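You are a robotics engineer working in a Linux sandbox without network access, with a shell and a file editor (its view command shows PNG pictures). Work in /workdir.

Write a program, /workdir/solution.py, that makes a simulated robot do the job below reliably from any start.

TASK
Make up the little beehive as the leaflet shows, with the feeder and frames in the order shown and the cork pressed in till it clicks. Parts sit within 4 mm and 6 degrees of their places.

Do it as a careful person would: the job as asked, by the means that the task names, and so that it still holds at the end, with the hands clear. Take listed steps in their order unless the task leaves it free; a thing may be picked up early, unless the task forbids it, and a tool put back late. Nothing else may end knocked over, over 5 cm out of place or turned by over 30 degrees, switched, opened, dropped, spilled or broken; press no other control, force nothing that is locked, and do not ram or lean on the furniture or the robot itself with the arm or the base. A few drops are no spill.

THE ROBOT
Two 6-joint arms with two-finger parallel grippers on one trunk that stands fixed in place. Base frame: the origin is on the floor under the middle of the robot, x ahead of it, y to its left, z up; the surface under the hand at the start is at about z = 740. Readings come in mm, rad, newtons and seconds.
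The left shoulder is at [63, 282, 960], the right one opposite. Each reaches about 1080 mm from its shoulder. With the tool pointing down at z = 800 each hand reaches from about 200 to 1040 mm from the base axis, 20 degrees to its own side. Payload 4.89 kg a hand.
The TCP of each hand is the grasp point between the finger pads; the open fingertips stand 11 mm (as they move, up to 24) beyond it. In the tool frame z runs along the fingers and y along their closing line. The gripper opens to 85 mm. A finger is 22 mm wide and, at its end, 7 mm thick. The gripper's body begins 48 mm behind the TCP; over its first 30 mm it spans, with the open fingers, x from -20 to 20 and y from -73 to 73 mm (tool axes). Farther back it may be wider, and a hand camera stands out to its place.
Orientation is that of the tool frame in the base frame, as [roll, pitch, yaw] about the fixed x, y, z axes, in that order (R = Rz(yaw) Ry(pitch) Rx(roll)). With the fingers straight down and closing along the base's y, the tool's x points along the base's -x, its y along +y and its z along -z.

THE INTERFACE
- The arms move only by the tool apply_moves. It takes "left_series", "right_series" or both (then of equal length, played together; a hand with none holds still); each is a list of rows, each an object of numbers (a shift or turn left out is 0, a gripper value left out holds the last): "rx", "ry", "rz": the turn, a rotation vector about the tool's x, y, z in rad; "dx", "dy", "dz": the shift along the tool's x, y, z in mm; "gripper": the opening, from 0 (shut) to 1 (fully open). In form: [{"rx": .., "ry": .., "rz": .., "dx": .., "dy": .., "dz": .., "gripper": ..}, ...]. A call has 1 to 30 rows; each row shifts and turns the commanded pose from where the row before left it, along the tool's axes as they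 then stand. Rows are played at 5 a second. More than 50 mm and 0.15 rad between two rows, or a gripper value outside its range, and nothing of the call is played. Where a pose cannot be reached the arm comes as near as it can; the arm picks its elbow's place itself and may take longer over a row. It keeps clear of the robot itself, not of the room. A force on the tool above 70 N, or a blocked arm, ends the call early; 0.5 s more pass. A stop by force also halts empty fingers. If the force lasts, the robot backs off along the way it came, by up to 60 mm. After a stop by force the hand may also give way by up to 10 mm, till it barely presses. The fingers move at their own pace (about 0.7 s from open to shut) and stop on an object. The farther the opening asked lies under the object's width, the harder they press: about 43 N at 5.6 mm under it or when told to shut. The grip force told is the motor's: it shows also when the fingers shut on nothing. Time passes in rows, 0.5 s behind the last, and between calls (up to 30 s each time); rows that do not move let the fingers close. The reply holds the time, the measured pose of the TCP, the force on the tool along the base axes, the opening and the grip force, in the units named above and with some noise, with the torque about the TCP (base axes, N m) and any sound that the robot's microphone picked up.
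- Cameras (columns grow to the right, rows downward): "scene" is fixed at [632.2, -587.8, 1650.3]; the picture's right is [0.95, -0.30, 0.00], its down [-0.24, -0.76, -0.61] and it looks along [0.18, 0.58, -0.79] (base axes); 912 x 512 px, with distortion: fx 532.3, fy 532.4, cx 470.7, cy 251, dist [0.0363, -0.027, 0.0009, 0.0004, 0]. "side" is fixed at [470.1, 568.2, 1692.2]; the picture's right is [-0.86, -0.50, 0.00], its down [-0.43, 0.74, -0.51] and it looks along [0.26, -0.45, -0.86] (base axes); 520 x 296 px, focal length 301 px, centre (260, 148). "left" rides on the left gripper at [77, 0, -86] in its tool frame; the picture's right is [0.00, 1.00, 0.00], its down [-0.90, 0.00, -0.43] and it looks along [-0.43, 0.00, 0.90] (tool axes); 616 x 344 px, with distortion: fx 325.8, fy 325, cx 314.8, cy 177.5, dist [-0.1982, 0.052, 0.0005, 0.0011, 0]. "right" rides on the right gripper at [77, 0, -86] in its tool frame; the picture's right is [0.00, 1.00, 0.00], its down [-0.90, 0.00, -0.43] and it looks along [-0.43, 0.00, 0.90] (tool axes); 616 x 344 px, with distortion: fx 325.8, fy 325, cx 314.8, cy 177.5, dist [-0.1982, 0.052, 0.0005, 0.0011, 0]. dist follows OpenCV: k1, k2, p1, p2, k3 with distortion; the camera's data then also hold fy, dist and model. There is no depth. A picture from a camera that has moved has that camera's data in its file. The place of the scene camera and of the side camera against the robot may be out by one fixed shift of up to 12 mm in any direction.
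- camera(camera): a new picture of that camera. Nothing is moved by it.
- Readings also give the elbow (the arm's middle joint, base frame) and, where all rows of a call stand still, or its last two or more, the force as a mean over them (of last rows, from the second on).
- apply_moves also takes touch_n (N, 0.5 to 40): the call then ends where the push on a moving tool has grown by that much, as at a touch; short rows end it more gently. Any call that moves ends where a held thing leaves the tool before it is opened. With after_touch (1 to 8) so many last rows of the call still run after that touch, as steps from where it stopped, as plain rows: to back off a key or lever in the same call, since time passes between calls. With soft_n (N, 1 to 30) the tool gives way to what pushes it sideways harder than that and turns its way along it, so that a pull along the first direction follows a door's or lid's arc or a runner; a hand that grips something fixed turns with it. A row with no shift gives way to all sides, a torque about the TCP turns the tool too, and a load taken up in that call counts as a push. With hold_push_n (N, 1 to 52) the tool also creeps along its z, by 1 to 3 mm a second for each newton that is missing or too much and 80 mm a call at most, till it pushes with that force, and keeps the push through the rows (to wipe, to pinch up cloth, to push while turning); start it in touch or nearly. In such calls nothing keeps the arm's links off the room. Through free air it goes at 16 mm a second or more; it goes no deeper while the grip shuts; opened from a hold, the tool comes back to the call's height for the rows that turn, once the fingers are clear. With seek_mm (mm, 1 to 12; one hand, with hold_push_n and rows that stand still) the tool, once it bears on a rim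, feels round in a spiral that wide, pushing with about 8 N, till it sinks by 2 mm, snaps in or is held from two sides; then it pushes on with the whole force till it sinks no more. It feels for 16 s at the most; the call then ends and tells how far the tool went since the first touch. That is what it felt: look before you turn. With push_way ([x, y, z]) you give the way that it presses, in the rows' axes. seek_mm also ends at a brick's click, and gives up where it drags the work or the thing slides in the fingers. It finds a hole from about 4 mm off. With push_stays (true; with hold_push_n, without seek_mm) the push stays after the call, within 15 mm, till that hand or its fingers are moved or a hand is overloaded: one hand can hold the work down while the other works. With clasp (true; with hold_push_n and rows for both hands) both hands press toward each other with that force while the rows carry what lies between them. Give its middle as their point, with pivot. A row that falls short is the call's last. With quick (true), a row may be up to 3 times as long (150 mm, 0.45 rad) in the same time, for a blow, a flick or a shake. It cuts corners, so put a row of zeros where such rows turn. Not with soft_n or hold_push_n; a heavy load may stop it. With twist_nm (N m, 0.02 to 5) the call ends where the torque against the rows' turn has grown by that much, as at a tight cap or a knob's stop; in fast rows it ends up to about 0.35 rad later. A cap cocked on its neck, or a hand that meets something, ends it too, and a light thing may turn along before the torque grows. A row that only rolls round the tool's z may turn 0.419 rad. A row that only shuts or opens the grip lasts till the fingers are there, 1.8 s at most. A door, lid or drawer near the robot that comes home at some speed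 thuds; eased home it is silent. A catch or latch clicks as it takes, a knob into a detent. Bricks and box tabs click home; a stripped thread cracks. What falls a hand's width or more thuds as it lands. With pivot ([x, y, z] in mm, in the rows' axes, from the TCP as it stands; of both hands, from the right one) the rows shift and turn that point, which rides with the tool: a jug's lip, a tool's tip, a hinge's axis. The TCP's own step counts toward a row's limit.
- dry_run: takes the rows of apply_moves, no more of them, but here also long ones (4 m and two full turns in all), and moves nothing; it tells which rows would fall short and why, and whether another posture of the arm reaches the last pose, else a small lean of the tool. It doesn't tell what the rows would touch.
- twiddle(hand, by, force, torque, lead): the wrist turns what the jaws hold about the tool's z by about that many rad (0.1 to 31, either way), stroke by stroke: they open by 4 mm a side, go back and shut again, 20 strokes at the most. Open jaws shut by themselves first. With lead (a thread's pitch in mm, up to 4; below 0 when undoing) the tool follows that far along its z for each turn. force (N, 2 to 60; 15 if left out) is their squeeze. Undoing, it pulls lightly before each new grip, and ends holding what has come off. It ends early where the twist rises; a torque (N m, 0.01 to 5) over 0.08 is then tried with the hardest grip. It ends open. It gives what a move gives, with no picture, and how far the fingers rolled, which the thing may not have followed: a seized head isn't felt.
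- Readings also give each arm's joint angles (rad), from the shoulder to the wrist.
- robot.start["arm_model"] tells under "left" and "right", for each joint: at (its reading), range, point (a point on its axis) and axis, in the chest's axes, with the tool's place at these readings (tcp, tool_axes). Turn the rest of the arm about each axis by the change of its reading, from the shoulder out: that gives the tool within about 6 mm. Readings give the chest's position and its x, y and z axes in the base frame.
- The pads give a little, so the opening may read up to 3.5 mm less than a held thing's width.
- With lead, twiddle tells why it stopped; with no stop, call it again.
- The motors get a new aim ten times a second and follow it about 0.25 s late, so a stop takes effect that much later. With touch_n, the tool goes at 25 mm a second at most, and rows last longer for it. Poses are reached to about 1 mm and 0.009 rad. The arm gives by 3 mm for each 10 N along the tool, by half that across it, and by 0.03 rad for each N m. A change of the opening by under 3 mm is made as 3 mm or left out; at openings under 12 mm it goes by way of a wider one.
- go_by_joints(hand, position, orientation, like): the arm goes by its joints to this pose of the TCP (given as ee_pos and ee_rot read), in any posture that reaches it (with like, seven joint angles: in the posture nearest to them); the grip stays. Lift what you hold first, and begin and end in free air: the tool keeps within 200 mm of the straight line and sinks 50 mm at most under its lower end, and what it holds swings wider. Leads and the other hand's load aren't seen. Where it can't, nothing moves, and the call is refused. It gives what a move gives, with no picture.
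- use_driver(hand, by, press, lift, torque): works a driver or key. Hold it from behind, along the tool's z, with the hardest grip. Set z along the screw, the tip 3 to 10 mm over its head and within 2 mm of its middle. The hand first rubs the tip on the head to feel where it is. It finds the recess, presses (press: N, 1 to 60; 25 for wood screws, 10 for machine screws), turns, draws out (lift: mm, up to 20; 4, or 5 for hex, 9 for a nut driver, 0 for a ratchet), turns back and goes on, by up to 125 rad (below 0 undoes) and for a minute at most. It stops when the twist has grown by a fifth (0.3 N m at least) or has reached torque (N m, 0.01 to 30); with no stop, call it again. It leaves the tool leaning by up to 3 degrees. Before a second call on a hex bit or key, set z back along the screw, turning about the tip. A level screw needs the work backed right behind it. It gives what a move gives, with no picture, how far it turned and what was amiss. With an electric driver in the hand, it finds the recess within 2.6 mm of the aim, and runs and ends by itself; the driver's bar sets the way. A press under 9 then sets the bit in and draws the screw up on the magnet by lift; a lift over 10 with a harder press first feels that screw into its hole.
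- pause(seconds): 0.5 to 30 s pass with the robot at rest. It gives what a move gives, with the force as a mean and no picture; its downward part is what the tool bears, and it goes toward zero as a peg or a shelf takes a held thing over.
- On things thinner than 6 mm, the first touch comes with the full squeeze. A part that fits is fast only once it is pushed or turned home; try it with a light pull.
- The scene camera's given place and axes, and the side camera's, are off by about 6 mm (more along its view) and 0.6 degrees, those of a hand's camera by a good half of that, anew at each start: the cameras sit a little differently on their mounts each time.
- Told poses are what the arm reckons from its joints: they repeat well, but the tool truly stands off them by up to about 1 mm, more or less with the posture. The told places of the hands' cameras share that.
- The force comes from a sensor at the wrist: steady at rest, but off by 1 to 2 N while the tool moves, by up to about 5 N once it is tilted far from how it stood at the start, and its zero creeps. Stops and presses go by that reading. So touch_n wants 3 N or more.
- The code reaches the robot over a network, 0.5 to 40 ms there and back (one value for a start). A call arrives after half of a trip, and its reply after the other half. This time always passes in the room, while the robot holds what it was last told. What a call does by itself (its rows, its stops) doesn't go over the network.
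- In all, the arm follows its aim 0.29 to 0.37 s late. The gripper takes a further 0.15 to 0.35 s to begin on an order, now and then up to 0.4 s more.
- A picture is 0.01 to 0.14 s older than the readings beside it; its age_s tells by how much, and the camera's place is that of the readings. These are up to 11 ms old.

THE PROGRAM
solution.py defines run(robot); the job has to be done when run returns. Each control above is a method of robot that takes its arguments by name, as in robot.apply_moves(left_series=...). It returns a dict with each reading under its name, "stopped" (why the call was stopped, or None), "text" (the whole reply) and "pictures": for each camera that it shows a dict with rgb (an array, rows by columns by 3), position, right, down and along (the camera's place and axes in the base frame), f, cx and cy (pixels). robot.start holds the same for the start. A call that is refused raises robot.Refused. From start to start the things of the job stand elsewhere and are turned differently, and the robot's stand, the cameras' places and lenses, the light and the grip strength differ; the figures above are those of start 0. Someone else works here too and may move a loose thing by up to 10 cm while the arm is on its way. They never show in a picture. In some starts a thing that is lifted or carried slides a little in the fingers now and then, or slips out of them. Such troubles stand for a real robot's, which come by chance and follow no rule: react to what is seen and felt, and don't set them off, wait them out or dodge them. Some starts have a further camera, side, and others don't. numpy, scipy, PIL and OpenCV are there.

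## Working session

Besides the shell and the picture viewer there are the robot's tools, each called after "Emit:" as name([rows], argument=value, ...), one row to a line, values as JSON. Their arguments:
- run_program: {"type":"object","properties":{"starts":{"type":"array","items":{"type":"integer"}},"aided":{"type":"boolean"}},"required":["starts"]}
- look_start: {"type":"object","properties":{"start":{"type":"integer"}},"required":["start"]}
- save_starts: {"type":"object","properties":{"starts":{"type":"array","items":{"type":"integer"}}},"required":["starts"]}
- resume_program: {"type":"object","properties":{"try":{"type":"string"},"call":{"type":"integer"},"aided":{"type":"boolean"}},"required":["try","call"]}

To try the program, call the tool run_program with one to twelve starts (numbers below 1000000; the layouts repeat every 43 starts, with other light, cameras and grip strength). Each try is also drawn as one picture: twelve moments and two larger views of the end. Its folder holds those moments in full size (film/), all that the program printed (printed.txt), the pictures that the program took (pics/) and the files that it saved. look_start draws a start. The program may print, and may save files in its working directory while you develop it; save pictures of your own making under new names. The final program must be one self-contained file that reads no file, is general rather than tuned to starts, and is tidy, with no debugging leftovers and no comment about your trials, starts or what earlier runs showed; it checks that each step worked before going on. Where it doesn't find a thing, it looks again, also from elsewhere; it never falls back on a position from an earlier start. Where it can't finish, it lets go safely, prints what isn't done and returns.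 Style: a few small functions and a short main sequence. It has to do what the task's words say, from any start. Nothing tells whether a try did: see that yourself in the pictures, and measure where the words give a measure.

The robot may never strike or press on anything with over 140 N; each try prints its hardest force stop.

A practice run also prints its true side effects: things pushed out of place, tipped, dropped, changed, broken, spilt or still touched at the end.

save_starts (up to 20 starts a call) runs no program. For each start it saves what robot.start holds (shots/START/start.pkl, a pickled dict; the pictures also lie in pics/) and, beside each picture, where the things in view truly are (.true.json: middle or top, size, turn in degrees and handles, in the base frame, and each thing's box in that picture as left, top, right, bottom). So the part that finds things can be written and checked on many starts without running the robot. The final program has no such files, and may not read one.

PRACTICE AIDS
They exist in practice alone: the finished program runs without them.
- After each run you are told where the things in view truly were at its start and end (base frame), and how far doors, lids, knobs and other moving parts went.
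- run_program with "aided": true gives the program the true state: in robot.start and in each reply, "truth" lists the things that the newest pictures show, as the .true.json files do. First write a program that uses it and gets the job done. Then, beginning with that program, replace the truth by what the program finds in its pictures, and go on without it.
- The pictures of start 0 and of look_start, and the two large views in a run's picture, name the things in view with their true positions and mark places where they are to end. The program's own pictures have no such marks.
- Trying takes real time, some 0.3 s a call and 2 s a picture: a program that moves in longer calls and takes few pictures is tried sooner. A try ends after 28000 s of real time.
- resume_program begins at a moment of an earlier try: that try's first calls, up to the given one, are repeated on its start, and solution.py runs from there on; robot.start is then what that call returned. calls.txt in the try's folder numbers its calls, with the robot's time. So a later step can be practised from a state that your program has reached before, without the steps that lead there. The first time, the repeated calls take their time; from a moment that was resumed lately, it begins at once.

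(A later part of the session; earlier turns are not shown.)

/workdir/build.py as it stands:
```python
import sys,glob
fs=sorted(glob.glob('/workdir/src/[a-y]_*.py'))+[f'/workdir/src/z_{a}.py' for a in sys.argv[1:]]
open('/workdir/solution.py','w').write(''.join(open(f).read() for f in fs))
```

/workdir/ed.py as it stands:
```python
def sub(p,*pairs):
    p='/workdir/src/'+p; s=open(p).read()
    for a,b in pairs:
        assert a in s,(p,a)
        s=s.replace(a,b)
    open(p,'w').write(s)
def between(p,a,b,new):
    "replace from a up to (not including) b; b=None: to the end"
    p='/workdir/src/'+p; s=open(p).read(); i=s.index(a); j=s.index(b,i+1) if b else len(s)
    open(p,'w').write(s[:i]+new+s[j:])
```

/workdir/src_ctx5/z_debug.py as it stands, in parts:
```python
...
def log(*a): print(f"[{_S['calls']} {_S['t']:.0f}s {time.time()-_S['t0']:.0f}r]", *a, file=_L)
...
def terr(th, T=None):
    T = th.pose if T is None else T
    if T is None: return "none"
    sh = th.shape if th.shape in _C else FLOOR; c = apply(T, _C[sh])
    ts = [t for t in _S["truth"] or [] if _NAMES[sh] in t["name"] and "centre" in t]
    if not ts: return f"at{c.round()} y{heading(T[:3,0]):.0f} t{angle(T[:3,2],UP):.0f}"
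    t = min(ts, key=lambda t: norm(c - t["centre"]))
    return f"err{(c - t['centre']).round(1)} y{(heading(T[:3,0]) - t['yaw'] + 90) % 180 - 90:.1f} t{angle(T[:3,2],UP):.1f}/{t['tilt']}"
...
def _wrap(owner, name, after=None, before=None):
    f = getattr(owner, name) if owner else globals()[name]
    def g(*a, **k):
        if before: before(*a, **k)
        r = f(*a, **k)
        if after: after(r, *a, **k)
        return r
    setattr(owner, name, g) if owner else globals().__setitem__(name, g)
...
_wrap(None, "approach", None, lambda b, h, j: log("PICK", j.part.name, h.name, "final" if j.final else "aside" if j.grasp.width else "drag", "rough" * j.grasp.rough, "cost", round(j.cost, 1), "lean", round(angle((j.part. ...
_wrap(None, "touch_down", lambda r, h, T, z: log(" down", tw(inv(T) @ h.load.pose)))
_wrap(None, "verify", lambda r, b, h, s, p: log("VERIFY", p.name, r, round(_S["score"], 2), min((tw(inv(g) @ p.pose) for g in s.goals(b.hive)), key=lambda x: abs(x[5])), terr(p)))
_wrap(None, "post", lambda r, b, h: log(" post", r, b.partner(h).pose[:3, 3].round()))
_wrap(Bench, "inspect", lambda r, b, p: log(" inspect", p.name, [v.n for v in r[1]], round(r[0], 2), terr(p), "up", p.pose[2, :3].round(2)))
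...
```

Emit:
run_program(starts=[87,65,79,53], aided=true)

```text
start 87: the program ran to its end; ended at 143 s after 58 calls; force stops 0; side effects: wh bar is still touched; picture: runs/019_start87/film.png
truly, at the start (base frame, mm): hive floor middle [604.0, 3.0, 766.0], turned -101.0 degrees; entrance bar middle [835.0, 21.0, 748.0], turned 42.0 degrees; hive body middle [578.0, 330.0, 797.0], turned -75.0 degrees; frame feeder middle [809.0, 93.0, 787.0], turned 25.0 degrees; honey frame middle [823.0, 368.0, 800.0], turned -89.0 degrees; brood frame middle [823.0, 412.0, 800.0], turned -89.0 degrees; brood frame middle [825.0, 236.0, 800.0], turned -89.0 degrees; honey frame middle [824.0, 324.0, 800.0], turned -89.0 degrees; crown board middle [573.0, -350.0, 751.0], turned 87.0 degrees; hive roof middle [795.0, -290.0, 782.0], turned -90.0 degrees; cork stopper middle [872.0, -105.0, 753.0], turned 47.0 degrees; frame holder middle [824.0, 324.0, 793.0], turned -89.0 degrees
truly, at the end (base frame, mm): hive floor middle [604.0, 3.0, 766.0], turned -101.0 degrees; entrance bar middle [546.0, 15.0, 772.0], turned 79.0 degrees; hive body middle [578.0, 330.0, 797.0], turned -75.0 degrees; frame feeder middle [809.0, 93.0, 787.0], turned 25.0 degrees; honey frame middle [823.0, 368.0, 800.0], turned -89.0 degrees; brood frame middle [823.0, 412.0, 800.0], turned -89.0 degrees; brood frame middle [825.0, 236.0, 800.0], turned -89.0 degrees; honey frame middle [824.0, 324.0, 800.0], turned -89.0 degrees; crown board middle [573.0, -350.0, 751.0], turned 87.0 degrees; hive roof middle [795.0, -290.0, 782.0], turned -90.0 degrees; cork stopper middle [872.0, -105.0, 753.0], turned 47.0 degrees; frame holder middle [824.0, 324.0, 793.0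], turned -89.0 degrees
hand, job.grasp, job.targets())
    ~~~~^^^^^^^^^^^^^^^^^^^^^^^^^^^^^^
  File "solution.py", line 1720, in seat
    touch_down(hand, hive.pose @ place @ pose((*along, 0)), step.entry + 4, 14 if part.shape is CORK else 4)
    ~~~~~~~~~~^^^^^^^^^^^^^^^^^^^^^^^^^^^^^^^^^^^^^^^^^^^^^^^^^^^^^^^^^^^^^^^^^^^^^^^^^^^^^^^^^^^^^^^^^^^^^^
  File "solution.py", line 1909, in g
    if after: after(r, *a, **k)
              ~~~~~^^^^^^^^^^^^
TypeError: <lambda>() takes 4 positional arguments but 5 were given

built 0 views 19 stucks 0 []

start 65: the program ran to its end; ended at 146 s after 59 calls; force stops 0; side effects: wh bar is still touched; picture: runs/019_start65/film.png
truly, at the start (base frame, mm): hive floor middle [711.0, -77.0, 766.0], turned 13.0 degrees; entrance bar middle [914.0, -84.0, 748.0], turned -90.0 degrees; hive body middle [681.0, 234.0, 797.0], turned -87.0 degrees; frame feeder middle [988.0, 197.0, 787.0], turned -178.0 degrees; honey frame middle [875.0, 249.0, 800.0], turned -90.0 degrees; brood frame middle [875.0, 293.0, 800.0], turned -90.0 degrees; brood frame middle [875.0, 117.0, 800.0], turned -90.0 degrees; honey frame middle [875.0, 205.0, 800.0], turned -90.0 degrees; crown board middle [654.0, -347.0, 751.0], turned -87.0 degrees; hive roof middle [895.0, -442.0, 782.0], turned -92.0 degrees; cork stopper middle [839.0, -252.0, 753.0], turned 126.0 degrees
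truly, at the end (base frame, mm): hive floor middle [711.0, -77.0, 766.0], turned 13.0 degrees; entrance bar middle [724.0, -134.0, 772.0], turned -166.0 degrees; hive body middle [681.0, 234.0, 797.0], turned -87.0 degrees; frame feeder middle [988.0, 197.0, 787.0], turned -178.0 degrees; honey frame middle [875.0, 249.0, 800.0], turned -90.0 degrees; brood frame middle [875.0, 293.0, 800.0], turned -90.0 degrees; brood frame middle [875.0, 117.0, 800.0], turned -90.0 degrees; honey frame middle [875.0, 205.0, 800.0], turned -90.0 degrees; crown board middle [654.0, -347.0, 751.0], turned -87.0 degrees; hive roof middle [895.0, -442.0, 782.0], turned -92.0 degrees; cork stopper middle [839.0, -252.0, 753.0], turned 126.0 degrees; frame holder middle [875.0, 205.0, 793.0], turned -90.0 degrees; hive leaflet middle [1128.0, -69.0, 873.0], turned -86.0 degrees
hand, job.grasp, job.targets())
    ~~~~^^^^^^^^^^^^^^^^^^^^^^^^^^^^^^
  File "solution.py", line 1720, in seat
    touch_down(hand, hive.pose @ place @ pose((*along, 0)), step.entry + 4, 14 if part.shape is CORK else 4)
    ~~~~~~~~~~^^^^^^^^^^^^^^^^^^^^^^^^^^^^^^^^^^^^^^^^^^^^^^^^^^^^^^^^^^^^^^^^^^^^^^^^^^^^^^^^^^^^^^^^^^^^^^
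  File "solution.py", line 1909, in g
    if after: after(r, *a, **k)
              ~~~~~^^^^^^^^^^^^
TypeError: <lambda>() takes 4 positional arguments but 5 were given

built 0 views 19 stucks 0 []

start 79: the program ran to its end; ended at 143 s after 58 calls; force stops 0; side effects: wh bar is still touched; picture: runs/019_start79/film.png
truly, at the start (base frame, mm): hive floor middle [582.0, -83.0, 766.0], turned -92.0 degrees; entrance bar middle [800.0, -97.0, 748.0], turned -120.0 degrees; hive body middle [580.0, 194.0, 797.0], turned -94.0 degrees; frame feeder middle [822.0, 45.0, 751.0], turned 85.0 degrees; honey frame middle [786.0, 273.0, 800.0], turned -95.0 degrees; brood frame middle [790.0, 317.0, 800.0], turned -95.0 degrees; brood frame middle [774.0, 142.0, 800.0], turned -95.0 degrees; honey frame middle [782.0, 229.0, 800.0], turned -95.0 degrees; crown board middle [577.0, -417.0, 751.0], turned 88.0 degrees; hive roof middle [809.0, -346.0, 782.0], turned 90.0 degrees; cork stopper middle [640.0, -257.0, 753.0], turned 177.0 degrees; frame holder middle [782.0, 229.0, 793.0], turned -95.0 degrees
truly, at the end (base frame, mm): hive floor middle [582.0, -83.0, 766.0], turned -92.0 degrees; entrance bar middle [522.0, -82.0, 772.0], turned -92.0 degrees; hive body middle [580.0, 194.0, 797.0], turned -94.0 degrees; frame feeder middle [822.0, 45.0, 751.0], turned 85.0 degrees; honey frame middle [786.0, 273.0, 800.0], turned -95.0 degrees; brood frame middle [790.0, 317.0, 800.0], turned -95.0 degrees; brood frame middle [774.0, 142.0, 800.0], turned -95.0 degrees; honey frame middle [782.0, 229.0, 800.0], turned -95.0 degrees; crown board middle [577.0, -417.0, 751.0], turned 88.0 degrees; hive roof middle [809.0, -346.0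, 782.0], turned 90.0 degrees; cork stopper middle [640.0, -257.0, 753.0], turned 177.0 degrees; frame holder middle [782.0, 229.0, 793.0], turned -95.0 degrees
hand, job.grasp, job.targets())
    ~~~~^^^^^^^^^^^^^^^^^^^^^^^^^^^^^^
  File "solution.py", line 1720, in seat
    touch_down(hand, hive.pose @ place @ pose((*along, 0)), step.entry + 4, 14 if part.shape is CORK else 4)
    ~~~~~~~~~~^^^^^^^^^^^^^^^^^^^^^^^^^^^^^^^^^^^^^^^^^^^^^^^^^^^^^^^^^^^^^^^^^^^^^^^^^^^^^^^^^^^^^^^^^^^^^^
  File "solution.py", line 1909, in g
    if after: after(r, *a, **k)
              ~~~~~^^^^^^^^^^^^
TypeError: <lambda>() takes 4 positional arguments but 5 were given

built 0 views 19 stucks 0 []

start 53: the program ran to its end; ended at 142 s after 55 calls; force stops 0; side effects: wh bar is still touched; picture: runs/019_start53/film.png
truly, at the start (base frame, mm): hive floor middle [754.0, -77.0, 766.0], turned -100.0 degrees; entrance bar middle [904.0, -62.0, 748.0], turned -91.0 degrees; hive body middle [721.0, 249.0, 797.0], turned -89.0 degrees; frame feeder middle [928.0, 205.0, 801.0], turned -92.0 degrees; honey frame middle [931.0, 293.0, 800.0], turned -92.0 degrees; brood frame middle [932.0, 337.0, 800.0], turned -92.0 degrees; brood frame middle [927.0, 161.0, 800.0], turned -92.0 degrees; honey frame middle [930.0, 249.0, 800.0], turned -92.0 degrees; crown board middle [744.0, -409.0, 751.0], turned -97.0 degrees; hive roof middle [958.0, -403.0, 782.0], turned -90.0 degrees; cork stopper middle [1003.0, -94.0, 753.0], turned 42.0 degrees; frame holder middle [930.0, 249.0, 793.0], turned -92.0 degrees
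truly, at the end (base frame, mm): hive floor middle [754.0, -77.0, 766.0], turned -100.0 degrees; entrance bar middle [695.0, -66.0, 772.0], turned 80.0 degrees; hive body middle [721.0, 249.0, 797.0], turned -89.0 degrees; frame feeder middle [928.0, 205.0, 801.0], turned -92.0 degrees; honey frame middle [931.0, 293.0, 800.0], turned -92.0 degrees; brood frame middle [932.0, 337.0, 800.0], turned -92.0 degrees; brood frame middle [927.0, 161.0, 800.0], turned -92.0 degrees; honey frame middle [930.0, 249.0, 800.0], turned -92.0 degrees; crown board middle [744.0, -409.0, 751.0], turned -97.0 degrees; hive roof middle [958.0, -403.0, 782.0], turned -90.0 degrees; cork stopper middle [1003.0, -94.0, 753.0], turned 42.0 degrees; frame holder middle [930.0, 249.0, 793.0], turned -92.0 degrees
hand, job.grasp, job.targets())
    ~~~~^^^^^^^^^^^^^^^^^^^^^^^^^^^^^^
  File "solution.py", line 1720, in seat
    touch_down(hand, hive.pose @ place @ pose((*along, 0)), step.entry + 4, 14 if part.shape is CORK else 4)
    ~~~~~~~~~~^^^^^^^^^^^^^^^^^^^^^^^^^^^^^^^^^^^^^^^^^^^^^^^^^^^^^^^^^^^^^^^^^^^^^^^^^^^^^^^^^^^^^^^^^^^^^^
  File "solution.py", line 1909, in g
    if after: after(r, *a, **k)
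              ~~~~~^^^^^^^^^^^^
TypeError: <lambda>() takes 4 positional arguments but 5 were given

built 0 views 19 stucks 0 []
```

```bash
cd /workdir && python - <<'E'
from ed import *
sub('z_debug.py',("lambda r, h, T, z: log(\" down\"","lambda r, h, T, *a: log(\" down\""),
("        if after: after(r, *a, **k)\n","        try: after and after(r, *a, **k)\n        except Exception as e: log('hook', name, e)\n"),
("_wrap(None, \"post\"","_wrap(None, \"align\", lambda r, h, p, *a: log(\" align\", (h.middle - _S[\"hm\"]).round(1), terr(h)), lambda h, *a: _S.__setitem__(\"hm\", h.middle))\n_wrap(None, \"post\""))
E
python build.py debug && python -c "import solution" && rm -f log.txt
```

```text
(no output)
```

Emit:
run_program(starts=[87,65,79,53], aided=true)

```text
start 87: the program ran to its end; ended at 888 s after 393 calls; force stops 0; side effects: none; picture: runs/020_start87/film.png
truly, at the start (base frame, mm): hive floor middle [604.0, 3.0, 766.0], turned -101.0 degrees; entrance bar middle [835.0, 21.0, 748.0], turned 42.0 degrees; hive body middle [578.0, 330.0, 797.0], turned -75.0 degrees; frame feeder middle [809.0, 93.0, 787.0], turned 25.0 degrees; honey frame middle [823.0, 368.0, 800.0], turned -89.0 degrees; brood frame middle [823.0, 412.0, 800.0], turned -89.0 degrees; brood frame middle [825.0, 236.0, 800.0], turned -89.0 degrees; honey frame middle [824.0, 324.0, 800.0], turned -89.0 degrees; crown board middle [573.0, -350.0, 751.0], turned 87.0 degrees; hive roof middle [795.0, -290.0, 782.0], turned -90.0 degrees; cork stopper middle [872.0, -105.0, 753.0], turned 47.0 degrees; frame holder middle [824.0, 324.0, 793.0], turned -89.0 degrees
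truly, at the end (base frame, mm): hive floor middle [604.0, 3.0, 766.0], turned -101.0 degrees; entrance bar middle [546.0, 15.0, 772.0], turned 79.0 degrees; hive body middle [621.0, 0.0, 837.0], turned 79.0 degrees; frame feeder middle [608.0, -74.0, 844.0], turned -101.0 degrees; honey frame middle [614.0, -37.0, 843.0], turned -101.0 degrees; brood frame middle [628.0, 37.0, 843.0], turned -101.0 degrees; brood frame middle [621.0, 0.0, 843.0], turned -100.0 degrees; honey frame middle [634.0, 74.0, 843.0], turned -101.0 degrees; crown board middle [622.0, 0.0, 906.0], turned 79.0 degrees; hive roof middle [621.0, -1.0, 929.0], turned 79.0 degrees; cork stopper middle [622.0, 0.0, 919.0], turned -52.0 degrees
built 10 views 126 stucks 1 ['was stopped on its way']

start 65: the program ran to its end; ended at 1265 s after 540 calls; force stops 0; side effects: none; picture: runs/020_start65/film.png
truly, at the start (base frame, mm): hive floor middle [711.0, -77.0, 766.0], turned 13.0 degrees; entrance bar middle [914.0, -84.0, 748.0], turned -90.0 degrees; hive body middle [681.0, 234.0, 797.0], turned -87.0 degrees; frame feeder middle [988.0, 197.0, 787.0], turned -178.0 degrees; honey frame middle [875.0, 249.0, 800.0], turned -90.0 degrees; brood frame middle [875.0, 293.0, 800.0], turned -90.0 degrees; brood frame middle [875.0, 117.0, 800.0], turned -90.0 degrees; honey frame middle [875.0, 205.0, 800.0], turned -90.0 degrees; crown board middle [654.0, -347.0, 751.0], turned -87.0 degrees; hive roof middle [895.0, -442.0, 782.0], turned -92.0 degrees; cork stopper middle [839.0, -252.0, 753.0], turned 126.0 degrees
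truly, at the end (base frame, mm): hive floor middle [711.0, -77.0, 766.0], turned 13.0 degrees; entrance bar middle [725.0, -134.0, 772.0], turned -167.0 degrees; hive body middle [707.0, -61.0, 837.0], turned -167.0 degrees; frame feeder middle [632.0, -78.0, 844.0], turned 13.0 degrees; honey frame middle [670.0, -69.0, 843.0], turned 13.0 degrees; brood frame middle [706.0, -61.0, 843.0], turned -167.0 degrees; brood frame middle [743.0, -52.0, 843.0], turned -167.0 degrees; honey frame middle [780.0, -44.0, 843.0], turned -167.0 degrees; crown board middle [709.0, -62.0, 906.0], turned -167.0 degrees; hive roof middle [706.0, -61.0, 929.0], turned -167.0 degrees; cork stopper middle [709.0, -62.0, 919.0], turned 109.0 degrees
built 10 views 172 stucks 2 ['not stay as it was put', 'was stopped on its way']

start 79: the program ran to its end; ended at 1132 s after 527 calls; force stops 0; side effects: none; picture: runs/020_start79/film.png
truly, at the start (base frame, mm): hive floor middle [582.0, -83.0, 766.0], turned -92.0 degrees; entrance bar middle [800.0, -97.0, 748.0], turned -120.0 degrees; hive body middle [580.0, 194.0, 797.0], turned -94.0 degrees; frame feeder middle [822.0, 45.0, 751.0], turned 85.0 degrees; honey frame middle [786.0, 273.0, 800.0], turned -95.0 degrees; brood frame middle [790.0, 317.0, 800.0], turned -95.0 degrees; brood frame middle [774.0, 142.0, 800.0], turned -95.0 degrees; honey frame middle [782.0, 229.0, 800.0], turned -95.0 degrees; crown board middle [577.0, -417.0, 751.0], turned 88.0 degrees; hive roof middle [809.0, -346.0, 782.0], turned 90.0 degrees; cork stopper middle [640.0, -257.0, 753.0], turned 177.0 degrees; frame holder middle [782.0, 229.0, 793.0], turned -95.0 degrees
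truly, at the end (base frame, mm): hive floor middle [582.0, -82.0, 766.0], turned -92.0 degrees; entrance bar middle [523.0, -82.0, 772.0], turned -92.0 degrees; hive body middle [598.0, -82.0, 837.0], turned -92.0 degrees; frame feeder middle [596.0, -158.0, 844.0], turned -92.0 degrees; honey frame middle [598.0, -120.0, 843.0], turned 89.0 degrees; brood frame middle [599.0, -45.0, 843.0], turned -91.0 degrees; brood frame middle [598.0, -82.0, 843.0], turned -92.0 degrees; honey frame middle [600.0, -6.0, 843.0], turned -92.0 degrees; crown board middle [600.0, -82.0, 906.0], turned -92.0 degrees; hive roof middle [599.0, -82.0, 929.0], turned 88.0 degrees; cork stopper middle [600.0, -82.0, 919.0], turned 146.0 degrees
built 10 views 173 stucks 2 ['mething was in the way', 'ey frame did not go in']

start 53: the program ran to its end; ended at 856 s after 370 calls; force stops 0; side effects: none; picture: runs/020_start53/film.png
truly, at the start (base frame, mm): hive floor middle [754.0, -77.0, 766.0], turned -100.0 degrees; entrance bar middle [904.0, -62.0, 748.0], turned -91.0 degrees; hive body middle [721.0, 249.0, 797.0], turned -89.0 degrees; frame feeder middle [928.0, 205.0, 801.0], turned -92.0 degrees; honey frame middle [931.0, 293.0, 800.0], turned -92.0 degrees; brood frame middle [932.0, 337.0, 800.0], turned -92.0 degrees; brood frame middle [927.0, 161.0, 800.0], turned -92.0 degrees; honey frame middle [930.0, 249.0, 800.0], turned -92.0 degrees; crown board middle [744.0, -409.0, 751.0], turned -97.0 degrees; hive roof middle [958.0, -403.0, 782.0], turned -90.0 degrees; cork stopper middle [1003.0, -94.0, 753.0], turned 42.0 degrees; frame holder middle [930.0, 249.0, 793.0], turned -92.0 degrees
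truly, at the end (base frame, mm): hive floor middle [754.0, -77.0, 766.0], turned -100.0 degrees; entrance bar middle [695.0, -68.0, 772.0], turned -100.0 degrees; hive body middle [771.0, -79.0, 837.0], turned -99.0 degrees; frame feeder middle [758.0, -154.0, 844.0], turned -99.0 degrees; honey frame middle [764.0, -116.0, 843.0], turned -99.0 degrees; brood frame middle [770.0, -80.0, 843.0], turned -99.0 degrees; brood frame middle [777.0, -42.0, 843.0], turned -99.0 degrees; honey frame middle [783.0, -4.0, 843.0], turned -99.0 degrees; crown board middle [771.0, -79.0, 906.0], turned -99.0 degrees; hive roof middle [772.0, -80.0, 929.0], turned -100.0 degrees; cork stopper middle [771.0, -79.0, 919.0], turned 123.0 degrees
built 10 views 113 stucks 0 []
```

```bash
cd /workdir; cp -r src src_ctx6; for s in 87 65 79 53; do echo == $s; grep -E "PICK|STUCK|VERIFY|HUNT|hunted|inspect|left the tool| down|hook|post False|HEARD" runs/020_start$s/log.txt | sed 's/the commanded pose is now the measured one//; s/hold \[.*//' | cut -c1-150; done
```

```text
== 87
[34 97s 134r] PICK entrance bar right final  cost 2.2 lean 0 
[54 138s 203r]  down [ 0.6  0.2  0.1 -0.   0.   0.3]
[63 158s 229r] VERIFY entrance bar True 0.84 [-0.7  0.5  0.  -0.   0.   0.5] err[-0.9 -0.3 -0. ] y0.3 t0.0/0
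[65 168s 239r] PICK body left final  cost 0.3 lean 0 
[78 192s 272r]   stop left row 6 : the held thing left the tool;   [508.6, 281.0, 922.0] [-0.2, 0.3, -0.2] 0.0
[78 192s 272r] STUCK the arm was stopped on its way score 0.82 in ['seat', 'hover', 'carry', 'travel']
[98 227s 324r] HUNT body [583. 296. 872.] views from 34
[118 292s 411r]  inspect body [40, 41, 42] 0.77 err[-0.4  0.1  0.5] y0.2 t0.0/0 up [-0.  0.  1.]
[118 292s 411r]  hunted body [582. 302. 797.] err[-0.4  0.1  0.5] y0.2 t0.0/0
[118 292s 411r] PICK body left final  cost 0.3 lean 0 
[142 338s 495r]  down [-0.5 -0.3  0.3 -0.2 -0.   0.1]
[151 355s 523r] VERIFY body True 0.78 [-0.4  1.  -0.  -0.   0.   0.2] err[0.2 1.  0.4] y0.2 t0.0/0
[151 355s 524r] PICK feeder left final  cost 2.4 lean 0 
[172 398s 595r]  down [0.1 0.5 2.8 0.5 0.2 0.2]
[179 413s 616r] VERIFY feeder True 0.75 [-0.1  0.7  0.  -0.   0.   0.1] err[-0.5  0.2  0.4] y0.3 t0.0/0
[179 413s 616r] PICK brood frame left final  cost 1.2 lean 0 
[199 455s 687r]  down [-0.1  0.5  0.5  0.   0.3  0.2]
[206 469s 708r] VERIFY brood frame True 0.79 [-0.1  0.3  0.   0.   0.   0.3] err[-0.2  0.7  0.4] y-0.5 t0.0/0
[206 469s 708r] PICK brood frame left final  cost 2.4 lean 0 
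[226 512s 773r]  down [ 0.2  0.2  0.  -0.   0.1 -0.1]
[233 526s 794r] VERIFY brood frame True 0.75 [-0.1  0.7  0.  -0.   0.  -0. ] err[-0.3  1.1  0.3] y0.1 t0.0/0
[233 526s 795r] PICK honey frame left final  cost 2.6 lean 0 
[250 566s 861r]  down [-0.1  0.3  0.4 -0.1 -0.1  0. ]
[257 581s 881r] VERIFY honey frame True 0.79 [ 0.1 -0.1  0.  -0.  -0.   0.1] err[0.2 0.8 0.3] y0.3 t0.0/0
[257 581s 881r] PICK honey frame left final  cost 2.3 lean 0 
[277 623s 947r]  down [-0.5  0.5  0.3  0.  -0.1 -0. ]
[284 637s 970r] VERIFY honey frame True 0.81 [-0.6  0.9  0.  -0.   0.  -0.1] err[0.4 1.  0.3] y0.1 t0.0/0
[285 643s 979r] PICK crown board right final  cost 0.7 lean 0 
[308 686s 1047r]  down [ 0.4 -0.1 -0.3 -0.2  0.1 -0.2]
[322 722s 1092r] VERIFY crown board True 0.84 [ 0.1  0.1 -0.   0.   0.  -0.1] err[-0.5  0.8  0.3] y-0.0 t0.0/0
[322 722s 1094r] PICK cork right final  cost 1.2 lean 0 
[342 765s 1158r]  down [-0.2  0.4  1.7  0.2  0.   0.1]
[349 778s 1184r]    right  HEARD snap [621.8, 0.2, 956.1] [-2.4, -1.8, 19.1] 0.0
[354 788s 1201r] VERIFY cork True 0.71 [-0.   0.4 -0.  -0.   0.   0.3] err[0.  0.4 0. ] y-48.8 t0.0/0
[354 788s 1201r] PICK roof right final  cost 0.4 lean 0 
[378 843s 1294r]  down [ 0.3 -1.   0.  -0.1 -0.1 -0.3]
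[392 879s 1345r] VERIFY roof True 0.82 [ 0.6  0.4  0.  -0.   0.  -0.3] err[-0.1  1.2 -0.2] y-0.3 t0.0/0
== 65
[34 100s 149r] PICK entrance bar right final  cost 2.4 lean 8 
[54 140s 215r]  down [ 0.7  0.4 -0.1 -0.1 -0.  -0.1]
[63 159s 241r] VERIFY entrance bar True 0.88 [ 0.8  0.4 -0.  -0.  -0.   0. ] err[ 0.1 -0.5 -0. ] y0.2 t0.0/0
[64 167s 250r] PICK body left final  cost 0.4 lean 0 
[87 213s 320r]  down [ 0.3  0.4 -0.8 -0.1 -0.2  0.1]
[96 233s 343r] VERIFY body True 0.76 [-1.9 -0.1 -0.   0.  -0.  -0.1] err[-0.7  0.1  0.4] y0.2 t0.0/0
[96 233s 344r] PICK feeder left aside rough cost 13.0 lean 16 
[112 268s 392r]  down [ 0.3 -0.2  4.8 -0.  -0.1 -0.1]
[122 296s 426r]  inspect feeder [38, 39, 40] 0.35 err[-37.4   5.   36.5] y0.1 t180.0/89 up [ 0.  0. -1.]
[122 296s 426r] STUCK the feeder did not stay as it was put score 0.35 in ['run', 'do_step', 'advance', 'carry_out']
[140 328s 470r] HUNT feeder [633. 144. 787.] views from 49
[163 404s 576r]  inspect feeder [55, 56, 57] 0.72 err[-0.5 -0.1 -0. ] y3.9 t90.0/89 up [ 1.  0. -0.]
[163 404s 576r]  hunted feeder [670. 139. 751.] err[-0.5 -0.1 -0. ] y3.9 t90.0/89
[165 412s 586r] PICK feeder left aside rough cost 4.8 lean 0 
[178 437s 620r]   stop left row 7 : the held thing left the tool;   [713.7, 214.8, 891.1] [-0.3, 0.3, 0.7] 0.0
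[178 437s 620r] STUCK the arm was stopped on its way score 0.79 in ['carry_out', 'set_aside', 'carry', 'travel']
[198 473s 671r] HUNT feeder [670. 140. 881.] views from 69
[221 543s 760r]  inspect feeder [75, 76, 77] 0.69 err[-1.2 -0.1 -0. ] y59.0 t90.0/89 up [-1.  0.  0.]
[221 543s 760r]  hunted feeder [675. 137. 751.] err[-1.2 -0.1 -0. ] y59.0 t90.0/89
[222 550s 768r] PICK feeder left aside rough cost 4.8 lean 0 
[243 601s 846r]  down [-0.4  0.8  1.   0.1  0.5 -0.1]
[253 631s 883r]  inspect feeder [82, 83, 84] 0.74 err[-1.2 -0.6  1.8] y0.4 t0.3/0 up [ 0.01 -0.    1.  ]
[253 631s 883r] PICK feeder left final  cost 2.3 lean 0 
[273 671s 943r]  down [ 0.2  0.2  7.5  0.4  0.  -0.3]
[280 682s 964r]  down [ 0.  -0.5 12.8 -0.  -0.  -0.2]
[288 691s 983r]  down [ 0.2  0.4  1.8 -0.3  0.  -0. ]
[297 709s 1009r] VERIFY feeder True 0.82 [ 0.2 -0.1  0.   0.  -0.  -0.1] err[-0.  -0.2  0.3] y0.2 t0.1/0
[297 709s 1009r] PICK brood frame left final  cost 1.5 lean 0 
[317 753s 1072r]  down [-0.2 -0.2  0.4 -0.2  0.1 -0.1]
[324 765s 1086r] VERIFY brood frame True 0.8 [-0.  -0.3  0.   0.   0.  -0.2] err[-0.1 -0.   0.5] y0.0 t0.0/0
[324 765s 1086r] PICK brood frame left final  cost 2.8 lean 10 
[344 807s 1157r]  down [ 0.3 -0.3  0.2 -0.2  0.1  0.1]
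[351 819s 1173r] VERIFY brood frame True 0.85 [ 0.  -0.3  0.   0.  -0.   0. ] err[-0.2 -0.4  0.6] y0.3 t0.0/0
[351 819s 1174r] PICK honey frame left final  cost 2.7 lean 0 
[371 863s 1253r]  down [-0.3  0.3  0.2 -0.1  0.  -0. ]
[379 883s 1279r] VERIFY honey frame True 0.86 [-0.6  0.1  0.  -0.   0.  -0.1] err[-0.7 -0.7  0.5] y0.2 t0.0/0
[379 883s 1279r] PICK honey frame left final  cost 2.7 lean 10 
[399 926s 1347r]  down [ 0.5  0.   4.   0.1 -0.2  0.1]
[406 939s 1363r] VERIFY honey frame True 0.85 [ 0.2 -0.5 -0.   0.  -0.  -0.1] err[0.  0.4 0.6] y0.3 t0.0/0
[407 947s 1370r] PICK crown board right final  cost 0.7 lean 0 
[428 988s 1439r]  down [-0.1 -0.4  0.5  0.2  0.1 -0.2]
[443 1024s 1486r] VERIFY crown board True 0.86 [ 1.1 -1.3 -0.  -0.   0.  -0.2] err[-0.2 -0.6  0.6] y-0.1 t0.0/0
[443 1024s 1489r] PICK cork right final  cost 1.1 lean 0 
[460 1062s 1543r]  down [ 0.5  0.4  1.2 -0.  -0.   0.1]
[468 1078s 1577r]    right  HEARD snap [707.7, -63.0, 956.3] [-6.1, -3.7, 36.0] 0.0
[473 1092s 1602r] VERIFY cork True 0.72 [0.3 0.1 0.  0.  0.  0.2] err[ 0.1 -0.6  0.4] y55.2 t0.0/0
[473 1092s 1604r] PICK roof right final  cost 0.5 lean 0 
[497 1149s 1698r]  down [ 0.1 -0.7  0.2 -0.2 -0.1 -0.2]
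[510 1185s 1751r] VERIFY roof False 0.83 [ 1.8 -1.4 -0.   0.   0.  -0.1] err[ 0.4 -0.4  0.1] y-0.0 t0.0/0
[511 1195s 1761r] PICK roof left final  cost 0.8 lean 0 
[530 1232s 1814r]  down [-0.1  0.2  0.  -0.1  0.  -0.2]
[539 1256s 1844r] VERIFY roof True 0.83 [-0.6  0.2 -0.   0.  -0.  -0.1] err[-0.1 -0.2  0.1] y0.1 t0.0/0
== 79
[34 101s 150r] PICK entrance bar right final  cost 2.0 lean 0 
[57 143s 216r]  down [-0.  -0.4 -0.3  0.2  0.1 -0. ]
[66 164s 245r] VERIFY entrance bar True 0.84 [-0.9 -0.1  0.  -0.  -0.  -0.1] err[ 0.4  0.2 -0. ] y0.4 t0.0/0
[67 172s 255r] PICK body left final  cost 0.3 lean 0 
[88 212s 327r]  down [-0.2 -0.7  0.5 -0.4  0.  -0.1]
[98 235s 359r] VERIFY body True 0.79 [ 0.9  0.1 -0.  -0.  -0.   0.1] err[ 0.3 -0.2  0.5] y-0.5 t0.0/0
[98 235s 361r] PICK feeder left aside rough cost 7.1 lean 0 
[118 286s 439r]  down [ 0.6  0.3 -0.4  0.3 -0.1 -0. ]
[129 318s 481r]  inspect feeder [38, 39, 40] 0.68 err[0.3 0.7 0. ] y-0.0 t0.0/0 up [0. 0. 1.]
[129 318s 482r] PICK feeder right final  cost 2.3 lean 0 
[148 357s 544r]  down [-0.1  0.4  8.1  0.3  0.  -0.1]
[157 369s 574r]  down [ 0.2 -0.2 11.9  0.3 -0.2 -0.2]
[166 380s 599r]  down [-0.3 -0.   0.6 -0.1 -0.2 -0.2]
[175 396s 623r] VERIFY feeder True 0.75 [-0.3 -0.6 -0.  -0.  -0.  -0.2] err[0.6 0.4 0.4] y0.4 t0.0/0
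[176 402s 631r] PICK brood frame left final  cost 1.2 lean 0 
[196 442s 704r]  down [ 0.4  0.5  3.2 -0.6 -0.1  0.3]
[203 457s 726r] VERIFY brood frame True 0.85 [-0.8  0.4  0.   0.   0.  -0.3] err[ 0.8 -0.1  0.5] y0.2 t0.0/0
[203 457s 727r] PICK brood frame left final  cost 2.2 lean 0 
[222 498s 791r]  down [-0.4 -0.3  0.4 -0.1  0.4  0.2]
[229 513s 813r] VERIFY brood frame True 0.84 [-0.7 -0.2  0.  -0.  -0.   0.2] err[0.4 0.3 0.5] y-0.2 t0.0/0
[229 513s 814r] PICK honey frame left final  cost 3.0 lean 0 
[249 555s 882r]  down [-0.1 -0.3  0.2 -0.   0.4  0.2]
[258 568s 908r]  down [-0.3 -0.1 12.4 -0.2 -0.   0. ]
[267 578s 931r]  down [-0.   0.   7.9 -0.2 -0.1 -0.1]
[276 588s 953r]  down [-0.   0.  13.6  0.4 -0.4  0.1]
[282 593s 969r] STUCK something was in the way score 0.68 in ['seat', 'touch_down', 'settle', 'creep']
[282 593s 969r]  down [ 0.2  0.9 18.5 -0.4 -0.1  0.1]
[291 602s 995r]  down [-0.3  0.5 13.5 -0.  -0.2  0.3]
[300 612s 1017r]  down [ 0.1  0.  13.4  0.1 -0.2 -0. ]
[303 614s 1022r] STUCK the honey frame did not go in score 0.7 in ['do_step', 'advance', 'carry_out', 'seat']
[312 638s 1057r]  down [0.4 0.3 5.5 0.1 0.1 0.2]
[332 672s 1102r] HUNT honey frame [545. 183. 788.] views from 112
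[356 748s 1202r]  inspect honey frame [118, 119, 120] 0.84 err[-0.7  0.6  2. ] y0.3 t0.1/0 up [-0.  0.  1.]
[356 748s 1202r]  hunted honey frame [556. 184. 791.] err[-0.7  0.6  2. ] y0.3 t0.1/0
[357 754s 1209r] PICK honey frame right final  cost 2.1 lean 0 
[377 794s 1273r]  down [ 0.1 -0.2  1.7  0.   0.   0.2]
[384 808s 1292r] VERIFY honey frame True 0.81 [-0.1 -0.4  0.   0.   0.   0.1] err[-0.  -0.3  0.5] y-0.4 t0.0/0
[385 814s 1299r] PICK honey frame left final  cost 2.3 lean 0 
[405 855s 1362r]  down [-0.1 -0.3  0.5 -0.   0.2  0.2]
[414 869s 1389r]  down [ 0.2 -0.2  0.5 -0.1  0.   0.1]
[423 889s 1420r] VERIFY honey frame True 0.84 [ 0.4  0.4  0.   0.  -0.  -0.2] err[0.  0.6 0.5] y0.2 t0.0/0
[424 896s 1427r] PICK crown board right final  cost 0.7 lean 0 
[447 941s 1504r]  down [-0.   0.3 -0.1  0.1 -0.2 -0.1]
[460 974s 1547r] VERIFY crown board True 0.85 [ 0.2  0.8 -0.   0.  -0.  -0.4] err[-0.5  0.   0.5] y0.2 t0.0/0
[460 974s 1548r] PICK cork right final  cost 1.3 lean 12 
[478 1011s 1609r]  down [-0.   0.   1.8  0.4 -0.1 -0.1]
[486 1026s 1648r]    right  HEARD snap [595.2, -84.1, 957.8] [-5.2, -2.2, 35.1] 0.0
[491 1037s 1672r] VERIFY cork True 0.67 [ 0.3  0.2  0.  -0.   0.   0.2] err[-0.2  0.   0.3] y2.3 t0.0/0
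[491 1037s 1673r] PICK roof right final  cost 0.4 lean 0 
[512 1087s 1752r]  down [ 0.2 -0.1  0.1  0.1 -0.   0.1]
[526 1122s 1811r] VERIFY roof True 0.8 [-0.3 -0.8 -0.  -0.  -0.  -0. ] err[0.5 0.1 0. ] y0.4 t0.0/0
== 53
[35 98s 134r] PICK entrance bar right final  cost 2.4 lean 8 
[58 140s 201r]  down [-0.2 -0.2 -0.2 -0.  -0.2 -0.3]
[67 161s 228r] VERIFY entrance bar True 0.85 [-1.2 -0.2  0.   0.   0.  -0.3] err[ 1.6 -0.4  0. ] y0.1 t0.0/0
[67 161s 230r] PICK cork right aside  cost 6.1 lean 24 
[86 204s 298r]  down [ 0.2  0.2 -0.2  0.2 -0.2  0.4]
[98 237s 340r]  inspect cork [27, 28, 29] 0.77 err[0.8 0.4 0.3] y-42.8 t0.0/0 up [ 0. -0.  1.]
[99 246s 350r] PICK body left final  cost 0.4 lean 0 
[119 287s 419r]  down [ 0.5 -0.7  0.4 -0.3  0.   0.2]
[129 309s 452r] VERIFY body True 0.77 [ 0.1  0.5 -0.   0.   0.   0.1] err[ 0.4 -0.9  0.5] y-0.3 t0.0/0
[129 309s 452r] PICK feeder left final  cost 4.2 lean 10 
[147 348s 517r]  down [ 0.1  0.2  0.1 -0.3  0.  -0.1]
[154 364s 539r] VERIFY feeder True 0.72 [-0.4  0.4  0.   0.  -0.   0.3] err[ 0.5 -1.1  0.5] y-0.0 t0.0/0
[154 364s 540r] PICK brood frame left final  cost 1.7 lean 10 
[174 408s 611r]  down [-0.2 -0.2 -0.2  0.1  0.1 -0.1]
[181 422s 631r] VERIFY brood frame True 0.7 [-0.6 -0.5 -0.   0.   0.  -0. ] err[ 1.6 -0.6  0.5] y-0.3 t0.0/0
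[181 422s 631r] PICK brood frame left final  cost 2.7 lean 10 
[201 463s 701r]  down [ 0.1  0.4  0.5 -0.2 -0.1  0.1]
[208 477s 720r] VERIFY brood frame True 0.7 [-0.6  0.6  0.  -0.   0.   0.1] err[ 0.8 -1.   0.5] y-0.4 t0.0/0
[208 477s 721r] PICK honey frame left final  cost 3.4 lean 10 
[228 521s 791r]  down [ 0.1  0.1 -0.2  0.   0.   0. ]
[235 536s 811r] VERIFY honey frame True 0.61 [ 0.7 -0.1 -0.  -0.  -0.   0.2] err[ 1.5 -0.6  0.6] y-0.1 t0.1/0
[235 536s 811r] PICK honey frame left final  cost 2.7 lean 10 
[255 578s 875r]  down [ 0.5  0.2  0.  -0.  -0.2  0.2]
[262 592s 898r] VERIFY honey frame True 0.81 [ 0.4 -0.3  0.  -0.  -0.   0.3] err[ 1.1 -0.5  0.6] y-0.1 t0.1/0
[263 599s 904r] PICK crown board right final  cost 0.7 lean 0 
[286 642s 973r]  down [ 0.3  0.3 -0.1 -0.   0.2  0.2]
[299 676s 1019r] VERIFY crown board True 0.82 [-0.3 -0.  -0.  -0.  -0.   0.2] err[ 0.3 -0.1  0.6] y-0.2 t0.1/0
[300 685s 1031r] PICK cork left final  cost 1.5 lean 12 
[320 725s 1092r]  down [-0.3 -0.3  1.  -0.1 -0.   0. ]
[327 739s 1114r]    left  HEARD snap [769.6, -76.6, 957.8] [-3.2, 4.5, 18.8] 0.0
[332 750s 1135r] VERIFY cork True 0.69 [-0.2 -0.4  0.  -0.  -0.   0. ] err[ 1.  -1.2  0.4] y-42.2 t0.1/0
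[333 759s 1149r] PICK roof right final  cost 1.2 lean 0 
[356 812s 1249r]  down [-0.  -0.2  0.4 -0.1 -0.2 -0.2]
[369 847s 1311r] VERIFY roof True 0.85 [-0.6 -1.2 -0.  -0.  -0.   0. ] err[ 1.  -0.3  0.1] y0.5 t0.1/0
```

```bash
cd /workdir && ls && wc -l src/*.py
```

```text
base0.py
base1.py
build.py
cal006.pkl
cal9.pkl
calib0.py
col9.pkl
collect_tail.py
dev.py
drop_true.pkl
e1.py
ed.py
fit0.pkl
fit0.py
geo.py
kin0.py
leaf.pkl
lib0.py
models0.py
mont.py
mv.py
o1.txt
o2.txt
ov0.py
ov1.py
ov2.py
pics
runs
rv.py
shots
show.py
solution.py
src
src_ctx3
src_ctx5
src_ctx6
start0
t1.py
t10.py
t11.py
t12.py
t13.py
t14.py
t15.py
t16.py
t17.py
t18.py
t19.py
t2.py
t20.py
t21.py
t22.py
t23.py
t24.py
t25.py
t26.py
t27.py
t28.py
t29.py
t3.py
t30.py
t31.py
t32.py
t33.py
t34.py
t4.py
t5.py
t6.py
t7.py
t8.py
t9.py
truth.py
vol.py
   186 src/a_geo.py
    47 src/b_parts.py
    42 src/c_steps.py
    94 src/d_arm.py
   182 src/e_see.py
   223 src/f_fit.py
    93 src/f_space.py
   403 src/g_plan.py
   101 src/h_hand.py
   197 src/i_bench.py
   296 src/j_job.py
    73 src/z_debug.py
    26 src/z_drop.py
    29 src/z_exp.py
  1992 total
```

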